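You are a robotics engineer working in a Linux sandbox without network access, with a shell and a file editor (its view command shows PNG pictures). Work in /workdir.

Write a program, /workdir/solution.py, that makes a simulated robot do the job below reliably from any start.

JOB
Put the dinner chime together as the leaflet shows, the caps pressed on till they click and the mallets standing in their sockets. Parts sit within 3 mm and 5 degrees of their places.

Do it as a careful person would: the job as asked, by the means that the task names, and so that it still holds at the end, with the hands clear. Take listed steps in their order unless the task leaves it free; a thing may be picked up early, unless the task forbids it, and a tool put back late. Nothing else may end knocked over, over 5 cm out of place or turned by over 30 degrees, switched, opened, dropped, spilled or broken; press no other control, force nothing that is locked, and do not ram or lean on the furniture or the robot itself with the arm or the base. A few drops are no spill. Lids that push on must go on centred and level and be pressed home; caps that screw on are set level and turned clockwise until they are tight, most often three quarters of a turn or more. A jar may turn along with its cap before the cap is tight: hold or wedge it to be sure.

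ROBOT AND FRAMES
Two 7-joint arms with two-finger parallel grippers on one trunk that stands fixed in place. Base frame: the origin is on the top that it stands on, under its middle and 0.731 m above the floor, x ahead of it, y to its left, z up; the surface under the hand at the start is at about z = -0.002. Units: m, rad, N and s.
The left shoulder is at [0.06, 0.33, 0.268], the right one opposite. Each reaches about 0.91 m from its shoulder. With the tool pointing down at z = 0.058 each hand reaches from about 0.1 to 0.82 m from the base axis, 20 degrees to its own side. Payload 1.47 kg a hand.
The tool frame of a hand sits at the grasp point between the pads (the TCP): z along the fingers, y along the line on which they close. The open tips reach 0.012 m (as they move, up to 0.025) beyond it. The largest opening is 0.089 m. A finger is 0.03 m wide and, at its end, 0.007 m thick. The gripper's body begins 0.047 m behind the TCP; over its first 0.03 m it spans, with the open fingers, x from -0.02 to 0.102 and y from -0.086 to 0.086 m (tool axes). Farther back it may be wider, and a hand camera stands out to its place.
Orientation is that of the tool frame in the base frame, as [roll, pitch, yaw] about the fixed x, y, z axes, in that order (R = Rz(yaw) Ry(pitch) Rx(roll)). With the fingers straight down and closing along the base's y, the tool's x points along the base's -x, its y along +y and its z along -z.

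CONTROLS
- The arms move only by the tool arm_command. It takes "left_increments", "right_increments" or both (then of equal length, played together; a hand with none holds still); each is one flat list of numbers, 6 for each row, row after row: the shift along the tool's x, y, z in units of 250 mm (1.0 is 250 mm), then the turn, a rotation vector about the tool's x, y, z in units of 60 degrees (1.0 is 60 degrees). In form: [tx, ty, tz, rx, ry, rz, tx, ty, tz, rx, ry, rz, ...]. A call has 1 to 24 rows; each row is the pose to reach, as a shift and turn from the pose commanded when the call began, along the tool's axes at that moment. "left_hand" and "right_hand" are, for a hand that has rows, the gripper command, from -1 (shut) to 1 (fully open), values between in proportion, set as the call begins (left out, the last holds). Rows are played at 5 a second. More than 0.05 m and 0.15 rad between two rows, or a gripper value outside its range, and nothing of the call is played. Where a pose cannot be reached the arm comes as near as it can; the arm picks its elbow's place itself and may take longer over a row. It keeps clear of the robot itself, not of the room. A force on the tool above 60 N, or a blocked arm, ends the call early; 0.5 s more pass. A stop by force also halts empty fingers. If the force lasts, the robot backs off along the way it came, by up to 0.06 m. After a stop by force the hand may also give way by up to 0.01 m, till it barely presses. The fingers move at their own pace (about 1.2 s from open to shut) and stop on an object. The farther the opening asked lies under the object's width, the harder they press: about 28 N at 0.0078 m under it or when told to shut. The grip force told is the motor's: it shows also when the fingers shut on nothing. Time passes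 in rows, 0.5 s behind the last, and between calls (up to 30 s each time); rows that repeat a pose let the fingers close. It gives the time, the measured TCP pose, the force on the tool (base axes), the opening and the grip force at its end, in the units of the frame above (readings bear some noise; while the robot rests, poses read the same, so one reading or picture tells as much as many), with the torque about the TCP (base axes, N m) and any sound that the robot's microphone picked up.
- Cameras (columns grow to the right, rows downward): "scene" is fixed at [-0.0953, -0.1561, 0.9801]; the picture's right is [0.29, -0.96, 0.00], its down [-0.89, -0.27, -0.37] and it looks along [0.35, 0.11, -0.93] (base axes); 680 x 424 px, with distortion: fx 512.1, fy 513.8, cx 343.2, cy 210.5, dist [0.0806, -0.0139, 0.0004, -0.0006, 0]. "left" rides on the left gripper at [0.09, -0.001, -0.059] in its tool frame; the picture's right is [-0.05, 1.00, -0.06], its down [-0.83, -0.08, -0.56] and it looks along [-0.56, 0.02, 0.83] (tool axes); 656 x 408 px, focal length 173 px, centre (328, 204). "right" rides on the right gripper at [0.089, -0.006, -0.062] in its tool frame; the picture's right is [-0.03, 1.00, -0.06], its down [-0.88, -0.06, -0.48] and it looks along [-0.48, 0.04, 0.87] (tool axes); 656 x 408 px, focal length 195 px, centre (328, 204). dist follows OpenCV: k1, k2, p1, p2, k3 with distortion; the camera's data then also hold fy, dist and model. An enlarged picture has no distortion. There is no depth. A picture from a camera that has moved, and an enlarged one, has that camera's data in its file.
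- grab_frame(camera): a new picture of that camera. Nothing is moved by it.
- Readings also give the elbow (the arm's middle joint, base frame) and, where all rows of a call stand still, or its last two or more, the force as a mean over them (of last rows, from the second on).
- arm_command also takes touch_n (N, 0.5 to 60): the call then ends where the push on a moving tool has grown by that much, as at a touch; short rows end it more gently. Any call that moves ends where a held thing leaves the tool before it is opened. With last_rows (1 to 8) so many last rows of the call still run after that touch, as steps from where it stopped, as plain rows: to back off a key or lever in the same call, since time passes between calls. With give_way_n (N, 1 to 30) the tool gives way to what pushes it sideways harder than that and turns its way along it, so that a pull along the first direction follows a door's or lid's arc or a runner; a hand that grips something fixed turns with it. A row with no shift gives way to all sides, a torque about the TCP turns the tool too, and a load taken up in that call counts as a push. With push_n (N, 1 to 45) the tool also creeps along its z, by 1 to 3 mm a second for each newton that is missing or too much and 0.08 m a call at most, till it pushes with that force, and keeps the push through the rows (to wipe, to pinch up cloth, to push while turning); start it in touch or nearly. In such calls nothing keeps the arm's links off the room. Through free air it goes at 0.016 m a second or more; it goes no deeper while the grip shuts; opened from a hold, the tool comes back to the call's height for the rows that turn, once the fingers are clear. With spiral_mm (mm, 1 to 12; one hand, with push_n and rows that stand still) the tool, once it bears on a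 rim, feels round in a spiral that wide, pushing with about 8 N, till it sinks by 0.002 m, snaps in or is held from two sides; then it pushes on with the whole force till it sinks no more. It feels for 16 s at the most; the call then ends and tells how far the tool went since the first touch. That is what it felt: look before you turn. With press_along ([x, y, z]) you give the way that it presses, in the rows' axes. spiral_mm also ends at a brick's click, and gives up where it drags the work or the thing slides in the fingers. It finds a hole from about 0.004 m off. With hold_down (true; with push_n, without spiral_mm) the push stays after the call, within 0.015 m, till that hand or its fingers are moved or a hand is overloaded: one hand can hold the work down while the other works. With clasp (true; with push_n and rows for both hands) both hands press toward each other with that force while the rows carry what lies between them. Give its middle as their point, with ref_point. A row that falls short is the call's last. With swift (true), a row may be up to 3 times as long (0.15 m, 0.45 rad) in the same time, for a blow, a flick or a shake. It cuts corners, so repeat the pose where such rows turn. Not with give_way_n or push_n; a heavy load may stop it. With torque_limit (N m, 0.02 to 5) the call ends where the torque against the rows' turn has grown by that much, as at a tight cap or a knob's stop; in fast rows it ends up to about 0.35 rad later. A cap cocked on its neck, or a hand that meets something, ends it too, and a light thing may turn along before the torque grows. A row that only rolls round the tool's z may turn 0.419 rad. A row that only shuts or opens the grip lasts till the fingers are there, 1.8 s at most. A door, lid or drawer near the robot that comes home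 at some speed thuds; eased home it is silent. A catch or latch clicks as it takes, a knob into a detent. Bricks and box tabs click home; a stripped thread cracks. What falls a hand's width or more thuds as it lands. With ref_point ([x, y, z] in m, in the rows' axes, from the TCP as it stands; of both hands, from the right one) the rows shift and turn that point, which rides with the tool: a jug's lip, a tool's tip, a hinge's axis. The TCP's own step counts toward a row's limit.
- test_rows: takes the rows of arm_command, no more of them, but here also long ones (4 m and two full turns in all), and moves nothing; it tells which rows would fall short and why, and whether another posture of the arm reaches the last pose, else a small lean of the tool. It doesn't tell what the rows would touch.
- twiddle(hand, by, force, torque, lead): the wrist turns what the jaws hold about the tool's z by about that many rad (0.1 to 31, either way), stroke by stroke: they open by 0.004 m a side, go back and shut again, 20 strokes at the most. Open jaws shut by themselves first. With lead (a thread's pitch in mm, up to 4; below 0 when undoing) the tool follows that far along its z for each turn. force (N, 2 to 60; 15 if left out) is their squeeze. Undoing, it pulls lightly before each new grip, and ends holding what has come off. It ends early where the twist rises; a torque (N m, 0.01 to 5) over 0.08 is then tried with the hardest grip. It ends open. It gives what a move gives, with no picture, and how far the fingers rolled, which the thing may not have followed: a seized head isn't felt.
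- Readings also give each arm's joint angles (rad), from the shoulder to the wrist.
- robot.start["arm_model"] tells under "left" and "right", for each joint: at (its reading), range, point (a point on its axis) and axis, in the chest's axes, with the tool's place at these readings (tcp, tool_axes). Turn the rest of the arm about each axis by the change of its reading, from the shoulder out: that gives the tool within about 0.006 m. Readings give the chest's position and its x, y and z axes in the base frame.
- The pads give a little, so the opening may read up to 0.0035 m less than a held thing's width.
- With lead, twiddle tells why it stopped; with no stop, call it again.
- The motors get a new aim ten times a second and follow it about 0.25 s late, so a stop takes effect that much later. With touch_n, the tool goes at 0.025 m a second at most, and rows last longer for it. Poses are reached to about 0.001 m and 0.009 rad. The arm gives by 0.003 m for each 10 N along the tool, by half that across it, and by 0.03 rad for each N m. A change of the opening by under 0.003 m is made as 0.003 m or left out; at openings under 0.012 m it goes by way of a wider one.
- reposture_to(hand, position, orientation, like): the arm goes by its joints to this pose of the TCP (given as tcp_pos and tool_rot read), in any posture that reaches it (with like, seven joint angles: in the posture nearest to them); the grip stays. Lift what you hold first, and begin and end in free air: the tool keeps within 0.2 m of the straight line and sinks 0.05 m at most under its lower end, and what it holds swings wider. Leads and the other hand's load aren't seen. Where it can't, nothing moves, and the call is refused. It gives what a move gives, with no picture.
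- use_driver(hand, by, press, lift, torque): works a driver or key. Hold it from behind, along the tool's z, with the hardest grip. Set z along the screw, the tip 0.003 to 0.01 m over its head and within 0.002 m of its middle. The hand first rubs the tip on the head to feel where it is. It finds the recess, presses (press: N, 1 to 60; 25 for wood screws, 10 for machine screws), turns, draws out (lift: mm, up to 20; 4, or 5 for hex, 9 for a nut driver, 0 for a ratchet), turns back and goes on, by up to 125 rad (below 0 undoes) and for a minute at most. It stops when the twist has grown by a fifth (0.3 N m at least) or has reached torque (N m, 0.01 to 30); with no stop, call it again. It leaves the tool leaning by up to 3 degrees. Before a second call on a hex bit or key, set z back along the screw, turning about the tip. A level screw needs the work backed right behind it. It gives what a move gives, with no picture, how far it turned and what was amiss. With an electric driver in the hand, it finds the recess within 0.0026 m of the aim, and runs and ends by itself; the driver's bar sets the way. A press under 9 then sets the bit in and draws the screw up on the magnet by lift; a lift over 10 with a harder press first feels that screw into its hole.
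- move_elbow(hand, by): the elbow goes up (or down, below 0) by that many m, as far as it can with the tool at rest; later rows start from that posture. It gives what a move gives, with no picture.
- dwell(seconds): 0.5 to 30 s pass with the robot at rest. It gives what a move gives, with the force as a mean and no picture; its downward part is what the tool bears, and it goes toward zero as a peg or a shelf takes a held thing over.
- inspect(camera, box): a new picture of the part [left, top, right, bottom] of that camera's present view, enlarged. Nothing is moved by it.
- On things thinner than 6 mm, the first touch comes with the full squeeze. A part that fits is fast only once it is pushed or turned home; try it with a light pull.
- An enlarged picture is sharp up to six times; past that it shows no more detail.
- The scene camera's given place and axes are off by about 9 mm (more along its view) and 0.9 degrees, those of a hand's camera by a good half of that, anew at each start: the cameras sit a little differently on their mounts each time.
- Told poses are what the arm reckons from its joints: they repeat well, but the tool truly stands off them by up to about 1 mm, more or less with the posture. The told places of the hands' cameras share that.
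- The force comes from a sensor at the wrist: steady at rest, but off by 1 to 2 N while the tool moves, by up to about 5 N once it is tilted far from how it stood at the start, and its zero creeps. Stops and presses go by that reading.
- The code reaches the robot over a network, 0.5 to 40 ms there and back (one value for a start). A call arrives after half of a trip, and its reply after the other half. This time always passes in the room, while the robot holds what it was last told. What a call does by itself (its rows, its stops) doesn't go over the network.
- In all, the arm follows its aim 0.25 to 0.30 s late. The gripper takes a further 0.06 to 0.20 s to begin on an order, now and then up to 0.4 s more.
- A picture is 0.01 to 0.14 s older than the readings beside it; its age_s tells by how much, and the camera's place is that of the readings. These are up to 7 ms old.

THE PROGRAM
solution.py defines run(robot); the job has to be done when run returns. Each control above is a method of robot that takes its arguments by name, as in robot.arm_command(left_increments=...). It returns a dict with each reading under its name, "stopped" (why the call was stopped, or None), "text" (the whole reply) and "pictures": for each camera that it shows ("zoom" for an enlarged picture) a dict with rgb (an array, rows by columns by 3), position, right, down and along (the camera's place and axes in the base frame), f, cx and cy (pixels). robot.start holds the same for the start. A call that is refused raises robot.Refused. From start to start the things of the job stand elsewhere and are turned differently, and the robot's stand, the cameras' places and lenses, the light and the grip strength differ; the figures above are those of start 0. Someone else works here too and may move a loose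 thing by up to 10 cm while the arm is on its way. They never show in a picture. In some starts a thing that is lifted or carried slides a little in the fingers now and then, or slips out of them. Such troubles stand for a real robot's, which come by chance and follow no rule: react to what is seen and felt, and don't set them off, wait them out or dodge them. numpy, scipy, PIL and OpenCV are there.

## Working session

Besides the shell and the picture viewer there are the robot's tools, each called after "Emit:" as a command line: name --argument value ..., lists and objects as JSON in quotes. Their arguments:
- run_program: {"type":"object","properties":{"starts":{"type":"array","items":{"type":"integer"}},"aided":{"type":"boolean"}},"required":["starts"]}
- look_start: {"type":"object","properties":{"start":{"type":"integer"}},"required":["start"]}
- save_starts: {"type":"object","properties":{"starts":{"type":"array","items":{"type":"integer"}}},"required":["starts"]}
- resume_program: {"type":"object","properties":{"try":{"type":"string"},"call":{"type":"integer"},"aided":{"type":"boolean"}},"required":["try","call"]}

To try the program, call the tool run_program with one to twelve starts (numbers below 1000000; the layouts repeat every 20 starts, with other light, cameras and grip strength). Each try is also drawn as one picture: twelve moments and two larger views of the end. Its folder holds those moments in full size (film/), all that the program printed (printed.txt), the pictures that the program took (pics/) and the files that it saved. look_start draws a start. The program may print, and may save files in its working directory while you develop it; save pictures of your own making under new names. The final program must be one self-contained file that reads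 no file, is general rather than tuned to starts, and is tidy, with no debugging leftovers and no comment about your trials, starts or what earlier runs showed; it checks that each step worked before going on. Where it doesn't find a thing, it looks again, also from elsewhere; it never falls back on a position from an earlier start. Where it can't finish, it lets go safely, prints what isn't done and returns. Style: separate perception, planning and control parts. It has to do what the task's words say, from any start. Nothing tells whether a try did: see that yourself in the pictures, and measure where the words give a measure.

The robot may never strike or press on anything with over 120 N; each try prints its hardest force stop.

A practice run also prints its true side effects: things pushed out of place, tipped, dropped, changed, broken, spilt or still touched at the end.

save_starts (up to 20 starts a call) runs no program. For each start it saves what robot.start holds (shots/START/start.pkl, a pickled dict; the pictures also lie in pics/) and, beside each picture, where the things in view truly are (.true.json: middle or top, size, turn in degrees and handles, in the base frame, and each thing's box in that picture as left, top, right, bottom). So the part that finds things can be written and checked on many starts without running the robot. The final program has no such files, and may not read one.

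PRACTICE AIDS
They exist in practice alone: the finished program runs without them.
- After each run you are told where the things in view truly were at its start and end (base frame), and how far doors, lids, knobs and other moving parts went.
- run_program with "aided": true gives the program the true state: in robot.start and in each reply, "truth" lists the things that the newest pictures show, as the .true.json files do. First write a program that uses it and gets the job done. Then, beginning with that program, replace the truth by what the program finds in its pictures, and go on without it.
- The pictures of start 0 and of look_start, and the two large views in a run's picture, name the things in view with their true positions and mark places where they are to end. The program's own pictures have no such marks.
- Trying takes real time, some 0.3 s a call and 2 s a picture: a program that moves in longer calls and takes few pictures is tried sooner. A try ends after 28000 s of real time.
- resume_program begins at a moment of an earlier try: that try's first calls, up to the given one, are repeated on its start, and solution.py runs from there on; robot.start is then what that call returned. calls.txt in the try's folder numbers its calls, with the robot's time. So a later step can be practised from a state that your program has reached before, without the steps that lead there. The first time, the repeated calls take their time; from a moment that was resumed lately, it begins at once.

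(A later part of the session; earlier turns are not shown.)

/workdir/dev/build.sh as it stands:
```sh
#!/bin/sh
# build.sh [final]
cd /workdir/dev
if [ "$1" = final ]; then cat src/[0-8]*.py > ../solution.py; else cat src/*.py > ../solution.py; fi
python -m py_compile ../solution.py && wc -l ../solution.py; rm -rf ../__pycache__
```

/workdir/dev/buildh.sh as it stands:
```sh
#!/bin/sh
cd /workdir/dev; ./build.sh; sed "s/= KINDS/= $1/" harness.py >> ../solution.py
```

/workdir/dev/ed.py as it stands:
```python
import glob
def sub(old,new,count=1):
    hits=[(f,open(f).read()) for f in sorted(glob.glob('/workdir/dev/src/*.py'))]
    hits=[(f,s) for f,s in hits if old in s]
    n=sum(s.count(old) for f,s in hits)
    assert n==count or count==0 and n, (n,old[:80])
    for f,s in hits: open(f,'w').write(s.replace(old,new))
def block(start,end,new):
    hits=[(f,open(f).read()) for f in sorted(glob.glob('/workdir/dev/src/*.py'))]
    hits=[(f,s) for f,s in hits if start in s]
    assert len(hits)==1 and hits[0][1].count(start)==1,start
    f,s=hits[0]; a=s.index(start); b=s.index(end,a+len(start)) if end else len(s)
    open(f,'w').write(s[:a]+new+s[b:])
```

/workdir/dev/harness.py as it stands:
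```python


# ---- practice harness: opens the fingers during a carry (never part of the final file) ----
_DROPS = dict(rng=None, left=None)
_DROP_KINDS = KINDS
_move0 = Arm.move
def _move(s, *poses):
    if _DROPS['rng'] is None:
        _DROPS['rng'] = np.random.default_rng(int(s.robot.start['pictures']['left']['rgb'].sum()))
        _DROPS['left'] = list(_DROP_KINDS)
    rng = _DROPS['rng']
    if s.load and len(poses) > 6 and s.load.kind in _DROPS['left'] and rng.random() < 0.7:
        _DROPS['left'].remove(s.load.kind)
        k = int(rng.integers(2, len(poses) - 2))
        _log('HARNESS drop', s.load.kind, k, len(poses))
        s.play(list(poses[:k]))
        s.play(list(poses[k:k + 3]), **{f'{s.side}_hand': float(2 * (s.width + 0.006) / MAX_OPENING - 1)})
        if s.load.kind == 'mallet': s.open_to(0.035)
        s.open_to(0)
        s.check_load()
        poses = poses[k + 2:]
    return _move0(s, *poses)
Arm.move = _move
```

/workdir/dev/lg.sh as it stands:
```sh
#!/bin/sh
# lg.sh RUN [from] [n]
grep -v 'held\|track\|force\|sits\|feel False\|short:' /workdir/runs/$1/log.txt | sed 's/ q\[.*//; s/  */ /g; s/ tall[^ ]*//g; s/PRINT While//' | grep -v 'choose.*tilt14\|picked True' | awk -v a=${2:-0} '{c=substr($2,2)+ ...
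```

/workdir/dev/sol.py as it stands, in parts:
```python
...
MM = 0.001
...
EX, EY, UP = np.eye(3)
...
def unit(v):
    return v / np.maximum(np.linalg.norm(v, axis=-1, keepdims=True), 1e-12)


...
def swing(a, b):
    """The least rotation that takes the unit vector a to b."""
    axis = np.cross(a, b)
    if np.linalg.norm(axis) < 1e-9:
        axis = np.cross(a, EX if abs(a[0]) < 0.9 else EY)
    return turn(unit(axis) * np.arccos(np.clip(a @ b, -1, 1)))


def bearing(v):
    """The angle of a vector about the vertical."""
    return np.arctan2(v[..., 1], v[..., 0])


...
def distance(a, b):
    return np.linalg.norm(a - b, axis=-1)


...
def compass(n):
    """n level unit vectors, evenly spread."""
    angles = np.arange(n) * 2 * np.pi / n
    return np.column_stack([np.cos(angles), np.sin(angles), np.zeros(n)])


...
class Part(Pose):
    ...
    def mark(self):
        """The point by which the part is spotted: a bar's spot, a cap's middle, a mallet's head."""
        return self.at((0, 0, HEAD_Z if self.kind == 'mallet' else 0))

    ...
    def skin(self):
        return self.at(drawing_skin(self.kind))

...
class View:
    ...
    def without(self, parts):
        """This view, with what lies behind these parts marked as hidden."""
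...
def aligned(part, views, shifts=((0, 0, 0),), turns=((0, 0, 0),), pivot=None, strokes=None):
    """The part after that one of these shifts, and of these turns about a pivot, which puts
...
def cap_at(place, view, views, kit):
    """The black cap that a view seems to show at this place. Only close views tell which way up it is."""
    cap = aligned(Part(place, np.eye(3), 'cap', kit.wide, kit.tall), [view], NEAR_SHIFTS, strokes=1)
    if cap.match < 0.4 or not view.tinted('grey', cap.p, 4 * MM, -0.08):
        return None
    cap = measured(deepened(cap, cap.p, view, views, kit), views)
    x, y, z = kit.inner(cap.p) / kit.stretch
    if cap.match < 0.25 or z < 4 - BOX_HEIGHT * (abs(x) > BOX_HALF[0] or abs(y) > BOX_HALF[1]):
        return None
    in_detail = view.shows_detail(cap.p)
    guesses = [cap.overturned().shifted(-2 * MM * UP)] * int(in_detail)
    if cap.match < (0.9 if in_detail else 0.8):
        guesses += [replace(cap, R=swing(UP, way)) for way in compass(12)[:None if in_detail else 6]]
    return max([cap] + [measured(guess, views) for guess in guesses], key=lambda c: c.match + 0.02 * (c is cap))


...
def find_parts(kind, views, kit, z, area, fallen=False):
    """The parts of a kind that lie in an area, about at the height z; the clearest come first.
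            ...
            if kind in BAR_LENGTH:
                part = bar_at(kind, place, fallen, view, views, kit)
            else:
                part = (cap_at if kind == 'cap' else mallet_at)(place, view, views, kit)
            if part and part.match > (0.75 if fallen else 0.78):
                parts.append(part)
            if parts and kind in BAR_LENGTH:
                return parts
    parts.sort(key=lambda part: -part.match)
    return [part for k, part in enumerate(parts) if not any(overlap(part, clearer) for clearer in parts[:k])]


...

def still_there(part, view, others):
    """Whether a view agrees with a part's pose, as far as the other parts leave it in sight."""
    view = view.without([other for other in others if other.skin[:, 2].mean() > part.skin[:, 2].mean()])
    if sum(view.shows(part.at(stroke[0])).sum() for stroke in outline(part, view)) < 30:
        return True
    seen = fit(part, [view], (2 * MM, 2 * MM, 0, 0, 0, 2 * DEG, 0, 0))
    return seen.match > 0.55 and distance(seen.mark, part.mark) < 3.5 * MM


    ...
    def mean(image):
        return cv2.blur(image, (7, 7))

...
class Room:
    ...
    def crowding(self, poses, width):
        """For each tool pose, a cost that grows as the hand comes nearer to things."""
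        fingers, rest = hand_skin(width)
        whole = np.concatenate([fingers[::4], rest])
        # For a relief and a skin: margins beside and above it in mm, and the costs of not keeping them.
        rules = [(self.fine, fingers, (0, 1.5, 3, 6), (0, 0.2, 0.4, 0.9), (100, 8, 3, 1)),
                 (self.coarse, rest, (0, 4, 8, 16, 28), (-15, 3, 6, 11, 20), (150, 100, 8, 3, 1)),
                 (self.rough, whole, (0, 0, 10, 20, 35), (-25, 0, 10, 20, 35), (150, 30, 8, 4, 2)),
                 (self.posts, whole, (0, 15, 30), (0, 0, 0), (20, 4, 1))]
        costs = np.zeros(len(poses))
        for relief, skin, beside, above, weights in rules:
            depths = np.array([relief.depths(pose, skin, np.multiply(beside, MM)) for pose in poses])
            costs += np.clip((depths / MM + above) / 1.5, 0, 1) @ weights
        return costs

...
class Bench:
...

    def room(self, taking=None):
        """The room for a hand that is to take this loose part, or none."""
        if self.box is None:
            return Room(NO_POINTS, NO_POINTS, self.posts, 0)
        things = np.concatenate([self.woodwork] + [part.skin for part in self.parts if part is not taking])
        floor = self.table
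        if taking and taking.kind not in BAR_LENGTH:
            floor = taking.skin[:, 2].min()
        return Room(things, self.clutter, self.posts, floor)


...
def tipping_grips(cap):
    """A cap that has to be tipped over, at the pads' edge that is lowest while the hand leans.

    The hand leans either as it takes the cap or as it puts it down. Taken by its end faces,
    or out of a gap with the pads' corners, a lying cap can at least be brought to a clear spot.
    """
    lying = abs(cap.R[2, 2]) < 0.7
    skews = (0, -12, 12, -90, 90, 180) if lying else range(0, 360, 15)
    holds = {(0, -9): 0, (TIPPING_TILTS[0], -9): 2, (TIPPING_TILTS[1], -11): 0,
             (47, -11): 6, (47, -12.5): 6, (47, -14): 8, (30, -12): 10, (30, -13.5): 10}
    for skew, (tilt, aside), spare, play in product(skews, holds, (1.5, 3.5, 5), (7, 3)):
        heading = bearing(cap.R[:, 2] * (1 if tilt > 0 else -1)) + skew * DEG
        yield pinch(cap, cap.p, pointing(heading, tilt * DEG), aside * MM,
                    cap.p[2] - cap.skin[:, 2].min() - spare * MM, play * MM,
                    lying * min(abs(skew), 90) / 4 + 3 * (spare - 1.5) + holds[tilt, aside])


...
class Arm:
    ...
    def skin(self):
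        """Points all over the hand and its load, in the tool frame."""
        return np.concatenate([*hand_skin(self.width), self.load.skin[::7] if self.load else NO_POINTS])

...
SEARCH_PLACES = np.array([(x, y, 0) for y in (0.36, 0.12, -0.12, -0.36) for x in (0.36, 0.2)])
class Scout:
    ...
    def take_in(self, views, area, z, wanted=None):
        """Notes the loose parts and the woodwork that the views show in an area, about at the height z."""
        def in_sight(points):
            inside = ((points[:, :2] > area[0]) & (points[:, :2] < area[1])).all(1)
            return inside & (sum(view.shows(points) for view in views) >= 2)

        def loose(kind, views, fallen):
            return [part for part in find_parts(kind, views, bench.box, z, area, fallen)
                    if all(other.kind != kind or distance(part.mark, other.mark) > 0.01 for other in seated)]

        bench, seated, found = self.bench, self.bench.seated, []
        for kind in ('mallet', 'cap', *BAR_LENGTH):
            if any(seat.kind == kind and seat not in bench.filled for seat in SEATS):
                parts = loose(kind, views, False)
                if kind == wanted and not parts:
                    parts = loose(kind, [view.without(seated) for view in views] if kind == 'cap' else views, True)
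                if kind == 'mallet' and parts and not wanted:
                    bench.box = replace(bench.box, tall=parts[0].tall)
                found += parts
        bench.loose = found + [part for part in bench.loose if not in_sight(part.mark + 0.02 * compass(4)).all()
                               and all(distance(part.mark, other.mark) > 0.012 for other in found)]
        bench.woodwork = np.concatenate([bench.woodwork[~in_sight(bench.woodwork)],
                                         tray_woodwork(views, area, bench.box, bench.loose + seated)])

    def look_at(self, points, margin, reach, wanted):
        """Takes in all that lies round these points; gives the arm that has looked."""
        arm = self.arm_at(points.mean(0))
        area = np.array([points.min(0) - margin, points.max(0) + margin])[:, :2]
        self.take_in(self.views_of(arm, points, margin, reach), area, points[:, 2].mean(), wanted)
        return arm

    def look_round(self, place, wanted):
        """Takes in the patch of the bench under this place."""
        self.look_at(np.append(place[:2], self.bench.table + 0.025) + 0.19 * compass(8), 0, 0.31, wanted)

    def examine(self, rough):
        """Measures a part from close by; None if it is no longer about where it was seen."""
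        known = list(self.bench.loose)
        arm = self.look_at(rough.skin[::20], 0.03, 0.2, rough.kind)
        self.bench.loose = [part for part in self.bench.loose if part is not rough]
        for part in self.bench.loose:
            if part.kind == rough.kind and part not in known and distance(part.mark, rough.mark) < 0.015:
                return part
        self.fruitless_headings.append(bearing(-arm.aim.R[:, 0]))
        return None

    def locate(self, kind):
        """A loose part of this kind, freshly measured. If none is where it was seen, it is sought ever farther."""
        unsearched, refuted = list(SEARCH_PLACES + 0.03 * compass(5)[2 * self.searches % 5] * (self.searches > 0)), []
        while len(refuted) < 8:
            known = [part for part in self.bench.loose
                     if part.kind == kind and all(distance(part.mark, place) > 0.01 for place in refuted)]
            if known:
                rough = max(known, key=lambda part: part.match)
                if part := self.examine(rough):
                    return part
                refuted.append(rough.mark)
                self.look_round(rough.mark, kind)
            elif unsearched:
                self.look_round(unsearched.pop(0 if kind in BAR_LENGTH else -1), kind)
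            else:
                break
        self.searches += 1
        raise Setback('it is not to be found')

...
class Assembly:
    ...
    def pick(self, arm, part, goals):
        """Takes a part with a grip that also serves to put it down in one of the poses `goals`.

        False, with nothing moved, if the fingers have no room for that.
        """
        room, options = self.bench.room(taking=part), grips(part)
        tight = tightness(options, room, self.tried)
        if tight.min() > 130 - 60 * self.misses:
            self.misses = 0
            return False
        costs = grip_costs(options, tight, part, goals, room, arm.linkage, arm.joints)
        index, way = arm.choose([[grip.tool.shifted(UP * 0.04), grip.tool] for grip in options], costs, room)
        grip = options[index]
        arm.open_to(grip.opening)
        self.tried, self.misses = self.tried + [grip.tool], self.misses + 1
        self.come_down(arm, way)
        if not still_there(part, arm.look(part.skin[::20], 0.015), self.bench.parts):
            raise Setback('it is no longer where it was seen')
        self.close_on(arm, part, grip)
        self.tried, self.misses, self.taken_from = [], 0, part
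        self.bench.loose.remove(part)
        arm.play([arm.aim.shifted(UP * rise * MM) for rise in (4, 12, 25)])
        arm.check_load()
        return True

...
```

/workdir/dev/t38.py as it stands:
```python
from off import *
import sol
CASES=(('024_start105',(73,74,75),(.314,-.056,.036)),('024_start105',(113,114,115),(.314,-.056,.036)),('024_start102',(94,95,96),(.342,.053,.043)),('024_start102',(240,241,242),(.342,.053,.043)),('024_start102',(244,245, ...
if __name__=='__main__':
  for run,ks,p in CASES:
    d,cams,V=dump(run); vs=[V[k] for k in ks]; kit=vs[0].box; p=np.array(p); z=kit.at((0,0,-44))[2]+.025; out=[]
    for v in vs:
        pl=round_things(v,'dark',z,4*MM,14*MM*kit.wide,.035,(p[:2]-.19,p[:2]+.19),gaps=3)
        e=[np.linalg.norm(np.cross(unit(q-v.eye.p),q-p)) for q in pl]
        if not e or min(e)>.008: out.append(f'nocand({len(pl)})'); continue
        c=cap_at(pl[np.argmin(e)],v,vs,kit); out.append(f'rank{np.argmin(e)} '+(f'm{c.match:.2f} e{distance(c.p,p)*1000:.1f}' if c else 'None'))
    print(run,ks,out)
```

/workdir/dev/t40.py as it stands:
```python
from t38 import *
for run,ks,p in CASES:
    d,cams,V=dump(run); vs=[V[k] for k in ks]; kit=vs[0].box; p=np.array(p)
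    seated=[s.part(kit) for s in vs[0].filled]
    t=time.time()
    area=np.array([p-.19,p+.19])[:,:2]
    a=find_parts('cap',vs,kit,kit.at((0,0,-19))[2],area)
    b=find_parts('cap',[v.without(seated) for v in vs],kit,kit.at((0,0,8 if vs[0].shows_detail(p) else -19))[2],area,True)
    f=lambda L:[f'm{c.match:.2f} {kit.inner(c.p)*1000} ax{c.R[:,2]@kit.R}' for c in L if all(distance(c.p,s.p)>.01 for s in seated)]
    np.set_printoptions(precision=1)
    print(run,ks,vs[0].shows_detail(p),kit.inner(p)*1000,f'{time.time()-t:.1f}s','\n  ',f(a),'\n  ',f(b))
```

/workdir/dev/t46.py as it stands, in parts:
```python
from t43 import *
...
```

View /workdir/dev/a.png

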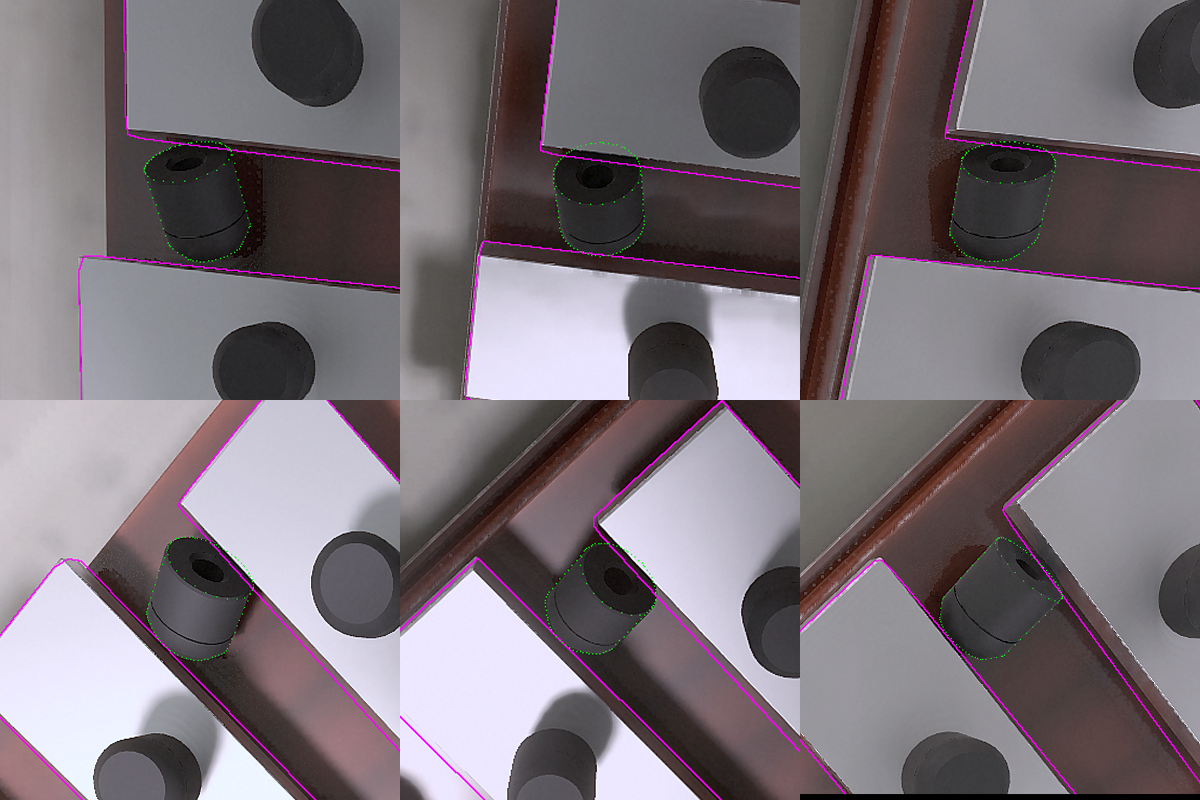

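```bash
cd /workdir/dev && cat > e40.py <<'E'
from ed import *
sub('''        guesses += [replace(cap, R=swing(UP, way)) for way in compass(12)[:None if in_detail else 6]]
''','''        ways = [unit(way + rise * UP) for rise in (0, -0.6, 0.6) for way in compass(12)][:None if in_detail else 6]
        shifts = np.array(list(product((-1.5, 0, 1.5), (-1.5, 0, 1.5), (-6, -3, 0, 3, 6)))) * MM
        fallen = [aligned(replace(cap, R=swing(UP, way)), views, shifts) for way in ways]
        guesses += sorted(fallen, key=lambda guess: -guess.match)[:len(ways) // 6 + 1]
''')
block('''    def look_round(self, place, wanted):''','''    def locate(''','''    def look_round(self, place, wanted):
        """Takes in the patch of the bench under this place, or the nearest one that a camera gets over."""
        place = np.clip(place[:2], SEARCH_PLACES.min(0)[:2] - 0.03, SEARCH_PLACES.max(0)[:2] + 0.04)
        self.look_at(np.append(place, self.bench.table + 0.025) + 0.19 * compass(8), 0, 0.31, wanted)

    def examine(self, rough):
        """Measures a part from close by; None if it is no longer about where it was seen."""
        known = list(self.bench.loose)
        try:
            arm = self.look_at(rough.skin[::20], 0.03, 0.2, rough.kind)
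        finally:
            self.bench.loose = [part for part in self.bench.loose if part is not rough]
        for part in self.bench.loose:
            if part.kind == rough.kind and part not in known and distance(part.mark, rough.mark) < 0.015:
                return part
        self.fruitless_headings.append(bearing(-arm.aim.R[:, 0]))
        return None

''')
sub('''        rules = [(self.fine, fingers, (0, 1.5, 3, 6), (0, 0.2, 0.4, 0.9), (100, 8, 3, 1)),''',
    '''        rules = [(self.fine, fingers, (0, 0, 1.5, 3, 6), (-4, 0, 0.2, 0.4, 0.9), (30, 100, 8, 3, 1)),''')
sub('''        if tight.min() > 130 - 60 * self.misses:
''','''        if tight.min() > (160, 70, 10, -1)[self.misses]:
''')
E
python e40.py; python t46.py | cut -c1-100; python t40.py
```

```text
0.9512195121951219 [396.9  61.7  43.8] [-0.3  0.8 -0.5]
[(array([394.5,  61. ,  44. ]), 0.93), (array([417. ,  27.3,  44. ]), None), (array([362. ,  57.3,  
[(array([397. ,  59.8,  44. ]), 0.9), (array([419.5,  87.3,  44. ]), None), (array([364.5,  58.5,  4
[(array([397. ,  62.3,  44. ]), 0.89), (array([435.7,  36. ,  44. ]), None), (array([430.7,  93.5,  
0.9376447876447876 [397.   61.9  43.7] [-0.3  0.9 -0.4]
[(array([405.7,  21. ,  44. ]), None), (array([395.7,  61. ,  44. ]), 0.92), (array([368.2,  64.8,  
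[(array([398.2,  62.3,  44. ]), 0.92), (array([403.2,  21. ,  44. ]), None), (array([427. ,  92.3,  
[(array([414.5,  36. ,  44. ]), None), (array([397. ,  62.3,  44. ]), 0.91), (array([425.7,  97.3,  
024_start105 (73, 74, 75) False [-11.1  51.    7.6] 3.7s 
   ['m1.00 [178.9  64.6 -25.1] ax[0. 0. 1.]', 'm1.00 [180.  103.1 -25.1] ax[0. 0. 1.]'] 
   ['m1.00 [178.9  64.6 -25.1] ax[0. 0. 1.]', 'm1.00 [180.  103.1 -25.1] ax[0. 0. 1.]', 'm0.81 [-11.5  51.4   6.7] ax[0. 0. 1.]']
024_start105 (113, 114, 115) False [-10.3  51.4   7.6] 6.8s 
   [] 
   ['m0.83 [-84.5  80.5 -40. ] ax[0. 1. 0.]', 'm0.81 [-10.6  51.8   6.2] ax[-0.2 -1.   0. ]']
024_start102 (94, 95, 96) False [-7.8  3.6  7.5] 3.7s 
   ['m0.89 [-8.6  4.   9.8] ax[-1. -0.  0.]', 'm0.84 [  81.4 -101.8  -35.9] ax[-1.  -0.3 -0.1]'] 
   ['m0.89 [-9.9  3.8  6.8] ax[-1.  -0.1 -0. ]', 'm0.84 [  81.5 -101.8  -36.1] ax[-1.  -0.3 -0.1]']
024_start102 (240, 241, 242) True [-8.3  4.   7.5] 2.9s 
   ['m0.82 [-9.9  4.2  8.2] ax[-1.  -0.   0.2]'] 
   ['m0.82 [-9.5  4.3  6.5] ax[1.  0.1 0. ]']
024_start102 (244, 245, 246) True [-8.3  4.   7.5] 7.6s 
   [] 
   []
024_start102 (101, 102, 103) False [-9.2 58.1  8.5] 6.6s 
   ['m0.91 [-10.2   3.9   6.2] ax[-1.  -0.   0.1]', 'm0.89 [  80.9 -101.6  -35.7] ax[-1.  -0.2  0.1]', 'm0.81 [-9.6 60.   9.4] ax[-0.9 -0.3 -0.1]'] 
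   ['m0.89 [  80.9 -101.6  -35.8] ax[-1.  -0.2  0.1]', 'm0.87 [-9.9 60.   9.2] ax[-0.9 -0.3 -0.1]', 'm0.86 [-9.4  4.   7.6] ax[-1. -0. -0.]', 'm0.76 [-93.2 195.   42.4] ax[-0.  0.  1.]']
024_start104 (106, 107, 108) False [-8.2 25.7  7.1] 3.0s 
   ['m0.88 [-7.6 25.3  7.5] ax[ 1.   0.  -0.2]'] 
   ['m0.82 [-8.3 24.6  5.8] ax[-0. -0.  1.]']
```

```bash
cd /workdir/dev && cat > e41.py <<'E'
from ed import *
block('''        ways = [unit(way + rise * UP) for rise''','''    return max([cap] + ''','''        ways = [unit(way + rise * UP) for rise in (0, -0.6, 0.6) for way in compass(12)]
        guesses += [replace(cap, R=swing(UP, way)) for way in ways[:None if in_detail else 6]]
''')
block('''    parts.sort(key=lambda part: -part.match)
''','''def still_there''','''    return distinct(parts)


def distinct(parts):
    """These parts, the clearest first, without those that would fill much the same space as a clearer one."""
    def overlap(a, b):
        return (distance(a.mark, b.mark) < 0.012
                or np.isfinite(cKDTree(a.skin).query(b.skin[::20], distance_upper_bound=2 * MM)[0]).mean() > 0.3)

    parts = sorted(parts, key=lambda part: -part.match)
    return [part for k, part in enumerate(parts) if not any(overlap(part, clearer) for clearer in parts[:k])]


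''')
sub('''                if kind == wanted and not parts:
                    parts = loose(kind, [view.without(seated) for view in views] if kind == 'cap' else views, True)
''','''                if kind == wanted == 'cap' and all(part.match < 0.9 for part in parts):
                    parts = distinct(parts + loose(kind, [view.without(seated) for view in views], True))
                elif kind == wanted and not parts:
                    parts = loose(kind, views, True)
''')
E
python e41.py; python t46.py | cut -c1-60; python t40.py
```

```text
0.9512195121951219 [396.9  61.7  43.8] [-0.3  0.8 -0.5]
[(array([394.5,  61. ,  44. ]), 0.77), (array([417. ,  27.3,
[(array([397. ,  59.8,  44. ]), 0.92), (array([419.5,  87.3,
[(array([397. ,  62.3,  44. ]), 0.92), (array([435.7,  36. ,
0.9376447876447876 [397.   61.9  43.7] [-0.3  0.9 -0.4]
[(array([405.7,  21. ,  44. ]), None), (array([395.7,  61. ,
[(array([398.2,  62.3,  44. ]), 0.93), (array([403.2,  21. ,
[(array([414.5,  36. ,  44. ]), None), (array([397. ,  62.3,
024_start105 (73, 74, 75) False [-11.1  51.    7.6] 4.4s 
   ['m1.00 [178.9  64.6 -25.1] ax[0. 0. 1.]', 'm1.00 [180.  103.1 -25.1] ax[0. 0. 1.]'] 
   ['m1.00 [178.9  64.6 -25.1] ax[0. 0. 1.]', 'm1.00 [180.  103.1 -25.1] ax[0. 0. 1.]', 'm0.81 [-11.5  51.4   6.7] ax[0. 0. 1.]']
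024_start105 (113, 114, 115) False [-10.3  51.4   7.6] 8.9s 
   [] 
   ['m0.87 [-10.7  52.    5. ] ax[ 0.2  1.  -0.1]']
024_start102 (94, 95, 96) False [-7.8  3.6  7.5] 4.1s 
   ['m0.89 [-8.6  4.   9.8] ax[-1. -0.  0.]', 'm0.88 [  81.1 -101.9  -36. ] ax[-1.  -0.2  0.1]'] 
   ['m0.95 [-10.6   3.6   6.6] ax[-1.  -0.1 -0. ]', 'm0.88 [  81.1 -101.9  -36.1] ax[-1.  -0.2  0.1]']
024_start102 (240, 241, 242) True [-8.3  4.   7.5] 9.5s 
   [] 
   ['m0.82 [-9.5  4.3  6.5] ax[1.  0.1 0. ]']
024_start102 (244, 245, 246) True [-8.3  4.   7.5] 15.7s 
   [] 
   ['m0.82 [-9.6  4.3  7.6] ax[-1.  -0.1 -0. ]']
024_start102 (101, 102, 103) False [-9.2 58.1  8.5] 7.9s 
   ['m0.89 [  80.9 -101.6  -35.8] ax[-1.  -0.2  0.1]', 'm0.89 [-8.7  4.   9.7] ax[-1.  0.  0.]', 'm0.84 [-8.9 59.9 10.8] ax[-1.  -0.2 -0.2]'] 
   ['m0.90 [  80.9 -101.6  -35.8] ax[-1.  -0.2  0.1]', 'm0.89 [-9.5  4.   7.5] ax[-1.  -0.1  0. ]', 'm0.83 [-10.2  59.8   9.9] ax[-0.9 -0.4  0. ]', 'm0.76 [-93.2 195.   42.4] ax[-0.  0.  1.]']
024_start104 (106, 107, 108) False [-8.2 25.7  7.1] 3.5s 
   ['m0.88 [-7.6 25.3  7.5] ax[ 1.   0.  -0.2]'] 
   ['m0.82 [-8.3 24.6  5.8] ax[-0. -0.  1.]']
```

```bash
cd /workdir/dev && python resume.py 024_start104 430
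```

```text
266182 ['the blue bar', 'the cap of the red bar', 'the green bar', 'the red bar', 'the yellow bar']
```

Emit:
resume_program --try "024_start104" --call 430 --aided true

```text
start 104: the program ran to its end; ended at 1424 s after 422 calls; force stops 0; side effects: none; picture: runs/028_start104/film.png
truly, at the start (base frame, m): chime box middle [0.275, 0.001, 0.03], turned 9.0 degrees; red spot tone bar middle [0.32, 0.243, 0.017], turned 95.0 degrees; yellow spot tone bar middle [0.316, 0.291, 0.017], turned 93.0 degrees; green spot tone bar middle [0.313, 0.343, 0.017], turned 92.0 degrees; blue spot tone bar middle [0.326, 0.197, 0.017], turned -81.0 degrees; chime mallet middle [0.318, -0.256, 0.018], turned -91.0 degrees; chime mallet middle [0.317, -0.307, 0.018], turned -91.0 degrees; bar cap middle [0.203, -0.184, 0.007], turned 39.0 degrees; bar cap middle [0.205, -0.137, 0.007], turned -143.0 degrees; bar cap middle [0.245, -0.227, 0.012], turned -99.0 degrees; bar cap middle [0.405, -0.207, 0.012], turned -10.0 degrees; leaflet middle [0.552, 0.008, 0.114], turned -88.0 degrees; mallet tray middle [0.324, -0.257, 0.01], turned -91.0 degrees; bar tray middle [0.318, 0.267, 0.007], turned -85.0 degrees; yellow t-shirt middle [0.464, -0.457, 0.032], its own corners (two of the hem, then the upper outer ends) [[0.457, -0.384, 0.005], [0.466, -0.451, 0.005], [0.374, -0.506, 0.004], [0.533, -0.404, 0.004]], the middle of its top edge [0.445, -0.535, 0.008], 20% lying open; clothes basket middle [0.455, -0.455, 0.034], turned -178.0 degrees
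truly, at the end (base frame, m): chime box middle [0.275, 0.002, 0.03], turned 9.0 degrees; red spot tone bar middle [0.194, -0.011, 0.046], turned 9.0 degrees; yellow spot tone bar middle [0.241, -0.003, 0.046], turned 9.0 degrees; green spot tone bar middle [0.289, 0.005, 0.046], turned 9.0 degrees; blue spot tone bar middle [0.336, 0.012, 0.046], turned -171.0 degrees; chime mallet middle [0.357, 0.07, 0.082], turned 19.0 degrees; chime mallet middle [0.37, 0.0, 0.082], turned 18.0 degrees; bar cap middle [0.282, 0.041, 0.058], turned 126.0 degrees; bar cap middle [0.186, 0.036, 0.058], turned -103.0 degrees; bar cap middle [0.33, 0.045, 0.058], turned -94.0 degrees; bar cap middle [0.234, 0.038, 0.058], turned 9.0 degrees; yellow t-shirt middle [0.464, -0.457, 0.032], its own corners (two of the hem, then the upper outer ends) [[0.457, -0.384, 0.005], [0.466, -0.451, 0.005], [0.374, -0.506, 0.004], [0.533, -0.404, 0.004]], the middle of its top edge [0.445, -0.535, 0.008], 20% lying open; clothes basket middle [0.455, -0.455, 0.034], turned -178.0 degrees; bar tray middle [0.318, 0.267, 0.007], turned -85.0 degrees; mallet tray middle [0.325, -0.257, 0.01], turned -91.0 degrees
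While fitting the cap of the blue bar: the right arm finds no pose in reach.
While fitting the cap of the blue bar: the fingers did not get round it.
The chime is put together.
clock 1424 calls 852 views 89 cpu 143
```

```bash
cd /workdir/dev && ./lg.sh 028_start104 0 150 125 | grep -v 'choose.*cost.\.. \|hover True\|feel True\|tight 0\|snap' | head -64
```

```text
 c450 v5 examine cap m0.98 at[ 404.5 -206.7 12.3] err[-0.5 0.3 0.3] tilt0.2/0
 c451 v5 choose right cost10.9 rank0 [ 403.4 -206.1 36.2] h-30 tilt-15 roll0 top137
 c468 v8 SEATED the cap of the yellow bar
 c491 v12 ROUND [ 200. -360. 0.] ['cap m0.84 at[ 251.7 -292.3 13.8] err[-0.3 -0.3 0.8] tilt91.7/90']
 c499 v15 examine cap m0.86 at[ 252.4 -292.5 12.8] err[ 0.4 -0.5 -0.2] tilt89.7/90
 c499 v15 tight 19.0
 c501 v15 choose right cost130.3 rank1 [ 250.8 -290.9 36.1] h-45 tilt30 roll0 top138
 c510 v16 choose right cost28.5 rank0 [ 319.6 -206.7 28.6] h-80 tilt-8 roll0 top66
 c515 v16 SET DOWN
 c522 v19 examine cap m1.00 at[ 326.9 -228.5 12.8] err[-0.1 -0.5 -0.2] tilt89.7/90
 c523 v19 choose right cost12.2 rank0 [ 326.2 -226.5 36.1] h-73 tilt30 roll0 top138
 c532 v20 choose right cost25.9 rank0 [ 365. -132.6 27.9] h120 tilt-8 roll0 top69
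 c538 v20 SET DOWN
 c545 v23 examine cap m0.99 at[ 356.1 -112.8 7.4] err[0.1 0.2 0.4] tilt91.0/90
 c545 v23 tight 1.0
 c556 v24 choose right cost19.2 rank0 [ 368.3 -135.1 28.5] h-80 tilt60 roll0 top75
 c561 v24 SET DOWN
 c568 v27 examine cap m0.98 at[ 367.2 -127.7 7. ] err[ 0.2 0.3 -0. ] tilt0.2/0
 c585 v30 SEATED the cap of the green bar
 c612 v34 ROUND [ 200. -360. 0.] ['cap m0.83 at[ 19.6 -385.7 19.3] err[-166.4 -421.7 -38.7] tilt90.5/0']
 c613 v34 choose right cost40.1 rank0 [ 12.6 -475.6 215.9] h20 tilt-20 roll0 top263
 c620 v37 examine None
 c635 v37 fitting the cap of the blue bar: the right arm finds no pose in reach.
 c637 v37 reply None {'right hand out of reach, approached as far as the arm can': "row 2 (row 2: the arm would meet the robo
 c638 v37 UNWOUND right
 c647 v40 ROUND [ 200. -360. 0.] []
 c654 v43 ROUND [ 360. -360. 0.] ['cap m0.80 at[ 330.6 -538.4 10.5] err[ 67.6 -564.4 -34.5] tilt94.8/89']
 c662 v46 examine None
 c669 v49 ROUND [ 330.6 -538.4 10.5] []
 c677 v52 ROUND [ 200. -120. 0.] ['cap m0.82 at[264.6 19.9 44.6] err[ 1.6 -6.1 -0.4] tilt82.6/89']
 c686 v55 examine cap m0.89 at[262.1 25.6 45. ] err[-0.9 -0.4 -0. ] tilt88.9/89
 c686 v55 tight 136.9
 c687 v55 choose left cost144.0 rank0 [253.5 22.9 64. ] h17 tilt0 roll0 top163
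 c693 v56 fitting the cap of the blue bar: the fingers did not get round it.
 c700 v59 examine cap m0.93 at[262.3 25.6 45.3] err[-0.7 -0.4 0.3] tilt89.2/89
 c700 v59 tight 128.9
 c700 v59 picked False
 c702 v59 choose left cost96.0 rank0 [266.6 2. 77. ] h99 tilt0 roll0 top164
 c708 v59 NUDGED
 c715 v62 examine cap m0.89 at[264.3 17.3 44.5] err[-0.7 -0.7 -0.5] tilt91.4/90
 c715 v62 tight 75.8
 c716 v62 choose left cost117.1 rank0 [253.5 14.1 70.1] h-164 tilt47 roll0 top164
 c726 v63 choose left cost16.9 rank0 [ 336.8 -127. 35.4] h100 tilt-8 roll0 top109
 c732 v63 SET DOWN
 c736 v63 UNWOUND left
 c745 v66 examine cap m0.95 at[ 335.1 -119.2 6.7] err[ 0.1 -0.2 -0.3] tilt0.2/0
 c763 v69 SEATED the cap of the blue bar
 c796 v76 examine mallet m0.93 at[ 248.6 -255.6 17.9] err[-0.3 -0.5 -0.2] tilt90.1/90
 c797 v76 choose right cost18.2 rank0 [ 327.8 -256.6 37.7] h179 tilt-28 roll0 top142
 c815 v79 SEATED the first mallet
 c822 v82 examine mallet m0.92 at[ 249.4 -305.9 17.9] err[ 0.4 0.4 -0.1] tilt90.0/90
 c822 v82 tight 2.8
 c823 v82 choose right cost24.5 rank0 [ 332.2 -300. 39.6] h-7 tilt30 roll-20 top142
 c841 v85 SEATED the second mallet
 c852 v88 PRINT The chime is put together.
 c852 v88 PRINT clock 1424 calls 852 views 89 cpu 143
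```

```bash
cd /workdir/dev && cat > e42.py <<'E'
from ed import *
sub("(30, -12): 10, (30, -13.5): 10}","(30, -12): 25, (30, -13.5): 25}")
sub('''        def loose(kind, views, fallen):
            return [part for part in find_parts(kind, views, bench.box, z, area, fallen)
                    if all(other.kind != kind or distance(part.mark, other.mark) > 0.01 for other in seated)]
''','''        def loose(kind, views, fallen):
            return [part for part in find_parts(kind, views, bench.box, z, area, fallen) if bench.may_be_loose(part)]
''')
sub('''    def room(self, taking=None):
''','''    def may_be_loose(self, part):
        """Whether what looks like a part is neither in a seat already nor on the robot itself."""
        return (distance(self.posts[:, :2], part.mark[:2]).min() > 0.04
                and all(other.kind != part.kind or distance(part.mark, other.mark) > 0.01 for other in self.seated))

    def room(self, taking=None):
''')
E
python e42.py; ./buildh.sh "['yellow','cap','mallet','mallet']"
```

```text
2171 ../solution.py
```

Emit:
run_program --starts '[107,108,109,110]' --aided true

```text
start 107: the program ran to its end; ended at 770 s after 478 calls; force stops 0; side effects: none; picture: runs/029_start107/film.png
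truly, at the start (base frame, m): chime box middle [0.211, -0.01, 0.028], turned 48.0 degrees; red spot tone bar middle [0.268, 0.25, 0.01], turned 93.0 degrees; yellow spot tone bar middle [0.265, 0.368, 0.01], turned 94.0 degrees; green spot tone bar middle [0.271, 0.199, 0.01], turned 93.0 degrees; blue spot tone bar middle [0.265, 0.301, 0.01], turned 93.0 degrees; chime mallet middle [0.26, -0.256, 0.012], turned -90.0 degrees; chime mallet middle [0.261, -0.308, 0.012], turned -90.0 degrees; bar cap middle [0.136, -0.196, 0.001], turned -100.0 degrees; bar cap middle [0.257, -0.183, 0.006], turned 45.0 degrees; bar cap middle [0.135, -0.157, 0.001], turned -158.0 degrees; bar cap middle [0.348, -0.217, 0.006], turned 145.0 degrees; leaflet middle [0.495, -0.025, 0.124], turned -91.0 degrees; mallet tray middle [0.267, -0.256, 0.003], turned -90.0 degrees; bar tray middle [0.267, 0.276, -0.001], turned -87.0 degrees; yellow t-shirt middle [0.397, -0.475, 0.026], its own corners (two of the hem, then the upper outer ends) [[0.392, -0.401, -0.002], [0.399, -0.469, -0.002], [0.305, -0.522, -0.002], [0.468, -0.423, -0.002]], the middle of its top edge [0.376, -0.554, 0.001], 20% lying open; clothes basket middle [0.388, -0.472, 0.031], turned -180.0 degrees
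truly, at the end (base frame, m): chime box middle [0.211, -0.009, 0.028], turned 48.0 degrees; red spot tone bar middle [0.154, -0.072, 0.047], turned 48.0 degrees; yellow spot tone bar middle [0.186, -0.035, 0.047], turned 48.0 degrees; green spot tone bar middle [0.22, 0.001, 0.047], turned -132.0 degrees; blue spot tone bar middle [0.253, 0.038, 0.047], turned 48.0 degrees; chime mallet middle [0.23, 0.099, 0.089], turned 97.0 degrees; chime mallet middle [0.289, 0.051, 0.089], turned 38.0 degrees; bar cap middle [0.117, -0.039, 0.061], turned -102.0 degrees; bar cap middle [0.191, 0.027, 0.061], turned 102.0 degrees; bar cap middle [0.227, 0.061, 0.061], turned 173.0 degrees; bar cap middle [0.154, -0.007, 0.061], turned -138.0 degrees; yellow t-shirt middle [0.397, -0.475, 0.026], its own corners (two of the hem, then the upper outer ends) [[0.392, -0.401, -0.002], [0.399, -0.469, -0.002], [0.305, -0.522, -0.002], [0.468, -0.423, -0.002]], the middle of its top edge [0.376, -0.554, 0.001], 20% lying open; clothes basket middle [0.388, -0.472, 0.031], turned -180.0 degrees; bar tray middle [0.267, 0.276, -0.001], turned -87.0 degrees; mallet tray middle [0.267, -0.255, 0.003], turned -89.0 degrees
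While fitting the cap of the red bar: it has slipped out of the fingers.
The chime is put together.
clock 770 calls 478 views 115 cpu 69

start 108: the program ran to its end; ended at 1564 s after 1000 calls; force stops 0; side effects: none; picture: runs/029_start108/film.png
truly, at the start (base frame, m): chime box middle [0.265, -0.021, 0.033], turned -5.0 degrees; red spot tone bar middle [0.29, 0.335, 0.016], turned -90.0 degrees; yellow spot tone bar middle [0.295, 0.175, 0.016], turned -92.0 degrees; green spot tone bar middle [0.297, 0.226, 0.016], turned 88.0 degrees; blue spot tone bar middle [0.284, 0.279, 0.016], turned 83.0 degrees; chime mallet middle [0.357, -0.282, 0.019], turned 5.0 degrees; chime mallet middle [0.409, -0.278, 0.019], turned 5.0 degrees; bar cap middle [0.323, -0.188, 0.013], turned -174.0 degrees; bar cap middle [0.355, -0.181, 0.013], turned -22.0 degrees; bar cap middle [0.332, -0.343, 0.013], turned -119.0 degrees; bar cap middle [0.299, -0.228, 0.013], turned 77.0 degrees; leaflet middle [0.561, 0.02, 0.13], turned -85.0 degrees; mallet tray middle [0.357, -0.276, 0.01], turned 5.0 degrees; bar tray middle [0.297, 0.251, 0.006], turned -92.0 degrees; yellow t-shirt middle [0.515, -0.492, 0.033], its own corners (two of the hem, then the upper outer ends) [[0.502, -0.419, 0.005], [0.517, -0.485, 0.005], [0.428, -0.548, 0.005], [0.581, -0.433, 0.005]], the middle of its top edge [0.502, -0.573, 0.008], 21% lying open; clothes basket middle [0.506, -0.49, 0.039], turned -174.0 degrees
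truly, at the end (base frame, m): chime box middle [0.265, -0.021, 0.033], turned -5.0 degrees; red spot tone bar middle [0.181, -0.013, 0.051], turned 175.0 degrees; yellow spot tone bar middle [0.23, -0.017, 0.051], turned -5.0 degrees; green spot tone bar middle [0.278, -0.021, 0.051], turned 175.0 degrees; blue spot tone bar middle [0.327, -0.025, 0.051], turned -5.0 degrees; chime mallet middle [0.364, 0.028, 0.089], turned 119.0 degrees; chime mallet middle [0.323, -0.405, 0.014], turned 21.0 degrees; bar cap middle [0.234, 0.026, 0.064], turned -142.0 degrees; bar cap middle [0.282, 0.017, 0.064], turned 3.0 degrees; bar cap middle [0.33, 0.009, 0.064], turned -75.0 degrees; bar cap middle [0.185, 0.036, 0.064], turned 41.0 degrees; mallet tray middle [0.358, -0.275, 0.01], turned 4.0 degrees; bar tray middle [0.297, 0.251, 0.006], turned -92.0 degrees; yellow t-shirt middle [0.517, -0.495, 0.033], its own corners (two of the hem, then the upper outer ends) [[0.504, -0.421, 0.005], [0.519, -0.488, 0.005], [0.431, -0.551, 0.005], [0.583, -0.435, 0.005]], the middle of its top edge [0.505, -0.575, 0.008], 20% lying open; clothes basket middle [0.509, -0.494, 0.039], turned -173.0 degrees
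While fitting the yellow bar: it has slipped out of the fingers.
While fitting the cap of the yellow bar: it has slipped out of the fingers.
While fitting the first mallet: it has slipped out of the fingers.
While fitting the first mallet: it has slipped out of the fingers.
While fitting the first mallet: it does not go down.
While fitting the first mallet: it does not go down.
While fitting the first mallet: it does not go down.
While fitting the second mallet: it is no longer where it was seen.
While fitting the second mallet: the hand met something on its way down.
While fitting the second mallet: the fingers did not get round it.
While fitting the second mallet: the fingers did not get round it.
While fitting the second mallet: the fingers did not get round it.
While fitting the second mallet: it is no longer where it was seen.
While fitting the second mallet: the hand met something on its way down.
While fitting the second mallet: the fingers did not get round it.
Stopping: fitting the second mallet has failed 8 times.
Not done: the second mallet is not in its place.
clock 1564 calls 1000 views 253 cpu 88

start 109: the program ran to its end; ended at 1358 s after 806 calls; force stops 0; side effects: none; picture: runs/029_start109/film.png
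truly, at the start (base frame, m): chime box middle [0.275, -0.032, 0.026], turned 3.0 degrees; red spot tone bar middle [0.271, 0.21, 0.011], turned 93.0 degrees; yellow spot tone bar middle [0.289, 0.336, 0.011], turned 101.0 degrees; green spot tone bar middle [0.286, 0.161, 0.011], turned 88.0 degrees; blue spot tone bar middle [0.282, 0.279, 0.011], turned 91.0 degrees; chime mallet middle [0.327, -0.296, 0.014], turned -89.0 degrees; chime mallet middle [0.328, -0.349, 0.014], turned -89.0 degrees; bar cap middle [0.343, -0.191, 0.002], turned -81.0 degrees; bar cap middle [0.198, -0.327, 0.002], turned -130.0 degrees; bar cap middle [0.353, -0.233, 0.007], turned 12.0 degrees; bar cap middle [0.387, -0.217, 0.007], turned 60.0 degrees; mallet tray middle [0.333, -0.296, 0.005], turned -89.0 degrees; leaflet middle [0.555, -0.082, 0.122], turned -87.0 degrees; yellow t-shirt middle [0.472, -0.504, 0.028], its own corners (two of the hem, then the upper outer ends) [[0.463, -0.431, 0.0], [0.475, -0.498, 0.0], [0.384, -0.556, 0.0], [0.54, -0.449, 0.0]], the middle of its top edge [0.456, -0.584, 0.003], 21% lying open; clothes basket middle [0.463, -0.502, 0.034], turned -176.0 degrees; bar tray middle [0.289, 0.239, 0.001], turned -92.0 degrees
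truly, at the end (base frame, m): chime box middle [0.275, -0.032, 0.026], turned 3.0 degrees; red spot tone bar middle [0.188, -0.036, 0.043], turned -177.0 degrees; yellow spot tone bar middle [0.237, -0.033, 0.043], turned 3.0 degrees; green spot tone bar middle [0.289, -0.03, 0.043], turned -177.0 degrees; blue spot tone bar middle [0.338, -0.028, 0.043], turned 3.0 degrees; chime mallet middle [0.37, 0.031, 0.079], turned -147.0 degrees; chime mallet middle [0.371, -0.044, 0.079], turned -130.0 degrees; bar cap middle [0.185, 0.015, 0.055], turned -24.0 degrees; bar cap middle [0.236, 0.011, 0.055], turned -66.0 degrees; bar cap middle [0.337, 0.008, 0.055], turned 48.0 degrees; bar cap middle [0.286, 0.009, 0.055], turned 90.0 degrees; mallet tray middle [0.333, -0.295, 0.005], turned -89.0 degrees; yellow t-shirt middle [0.472, -0.504, 0.028], its own corners (two of the hem, then the upper outer ends) [[0.463, -0.431, 0.0], [0.475, -0.498, 0.0], [0.384, -0.556, 0.0], [0.54, -0.449, 0.0]], the middle of its top edge [0.456, -0.584, 0.003], 21% lying open; clothes basket middle [0.463, -0.502, 0.034], turned -176.0 degrees; bar tray middle [0.289, 0.239, 0.001], turned -92.0 degrees
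While fitting the cap of the red bar: it has slipped out of the fingers.
While fitting the first mallet: it has slipped out of the fingers.
While fitting the first mallet: it has slipped out of the fingers.
While fitting the second mallet: the fingers did not get round it.
While fitting the second mallet: the fingers did not get round it.
While fitting the second mallet: the fingers did not get round it.
While fitting the second mallet: the fingers did not get round it.
While fitting the second mallet: the fingers did not get round it.
The chime is put together.
clock 1358 calls 806 views 183 cpu 79

start 110: the program ran to its end; ended at 960 s after 609 calls; force stops 0; side effects: none; picture: runs/029_start110/film.png
truly, at the start (base frame, m): chime box middle [0.342, -0.046, 0.029], turned 177.0 degrees; red spot tone bar middle [0.411, 0.201, 0.013], turned -93.0 degrees; yellow spot tone bar middle [0.402, 0.328, 0.013], turned 90.0 degrees; green spot tone bar middle [0.401, 0.149, 0.013], turned 90.0 degrees; blue spot tone bar middle [0.401, 0.269, 0.013], turned 90.0 degrees; chime mallet middle [0.343, -0.334, 0.016], turned -91.0 degrees; chime mallet middle [0.341, -0.394, 0.016], turned -91.0 degrees; bar cap middle [0.213, -0.216, 0.002], turned 77.0 degrees; bar cap middle [0.207, -0.347, 0.002], turned 60.0 degrees; bar cap middle [0.399, -0.2, 0.002], turned -115.0 degrees; bar cap middle [0.451, -0.267, 0.008], turned -97.0 degrees; mallet tray middle [0.35, -0.335, 0.005], turned -91.0 degrees; bar tray middle [0.401, 0.239, 0.001], turned -90.0 degrees; leaflet middle [0.65, -0.066, 0.132], turned -95.0 degrees
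truly, at the end (base frame, m): chime box middle [0.342, -0.046, 0.029], turned 177.0 degrees; red spot tone bar middle [0.44, -0.052, 0.048], turned 177.0 degrees; yellow spot tone bar middle [0.384, -0.048, 0.048], turned -3.0 degrees; green spot tone bar middle [0.327, -0.046, 0.048], turned -3.0 degrees; blue spot tone bar middle [0.271, -0.043, 0.048], turned -3.0 degrees; chime mallet middle [0.227, -0.107, 0.089], turned 4.0 degrees; chime mallet middle [0.235, -0.018, 0.089], turned 164.0 degrees; bar cap middle [0.438, -0.108, 0.062], turned 24.0 degrees; bar cap middle [0.325, -0.091, 0.062], turned 122.0 degrees; bar cap middle [0.381, -0.099, 0.062], turned -108.0 degrees; bar cap middle [0.268, -0.083, 0.062], turned -49.0 degrees; mallet tray middle [0.352, -0.339, 0.005], turned -91.0 degrees; bar tray middle [0.401, 0.239, 0.001], turned -90.0 degrees; yellow t-shirt middle [0.489, -0.599, 0.033], its own corners (two of the hem, then the upper outer ends) [[0.489, -0.514, 0.0], [0.494, -0.592, 0.0], [0.382, -0.645, -0.001], [0.574, -0.545, -0.001]], the middle of its top edge [0.46, -0.687, 0.004], 21% lying open; clothes basket middle [0.48, -0.595, 0.037], turned 177.0 degrees
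While fitting the cap of the yellow bar: it has slipped out of the fingers.
While fitting the second mallet: it has slipped out of the fingers.
While fitting the second mallet: it has slipped out of the fingers.
The chime is put together.
clock 960 calls 609 views 149 cpu 68
```

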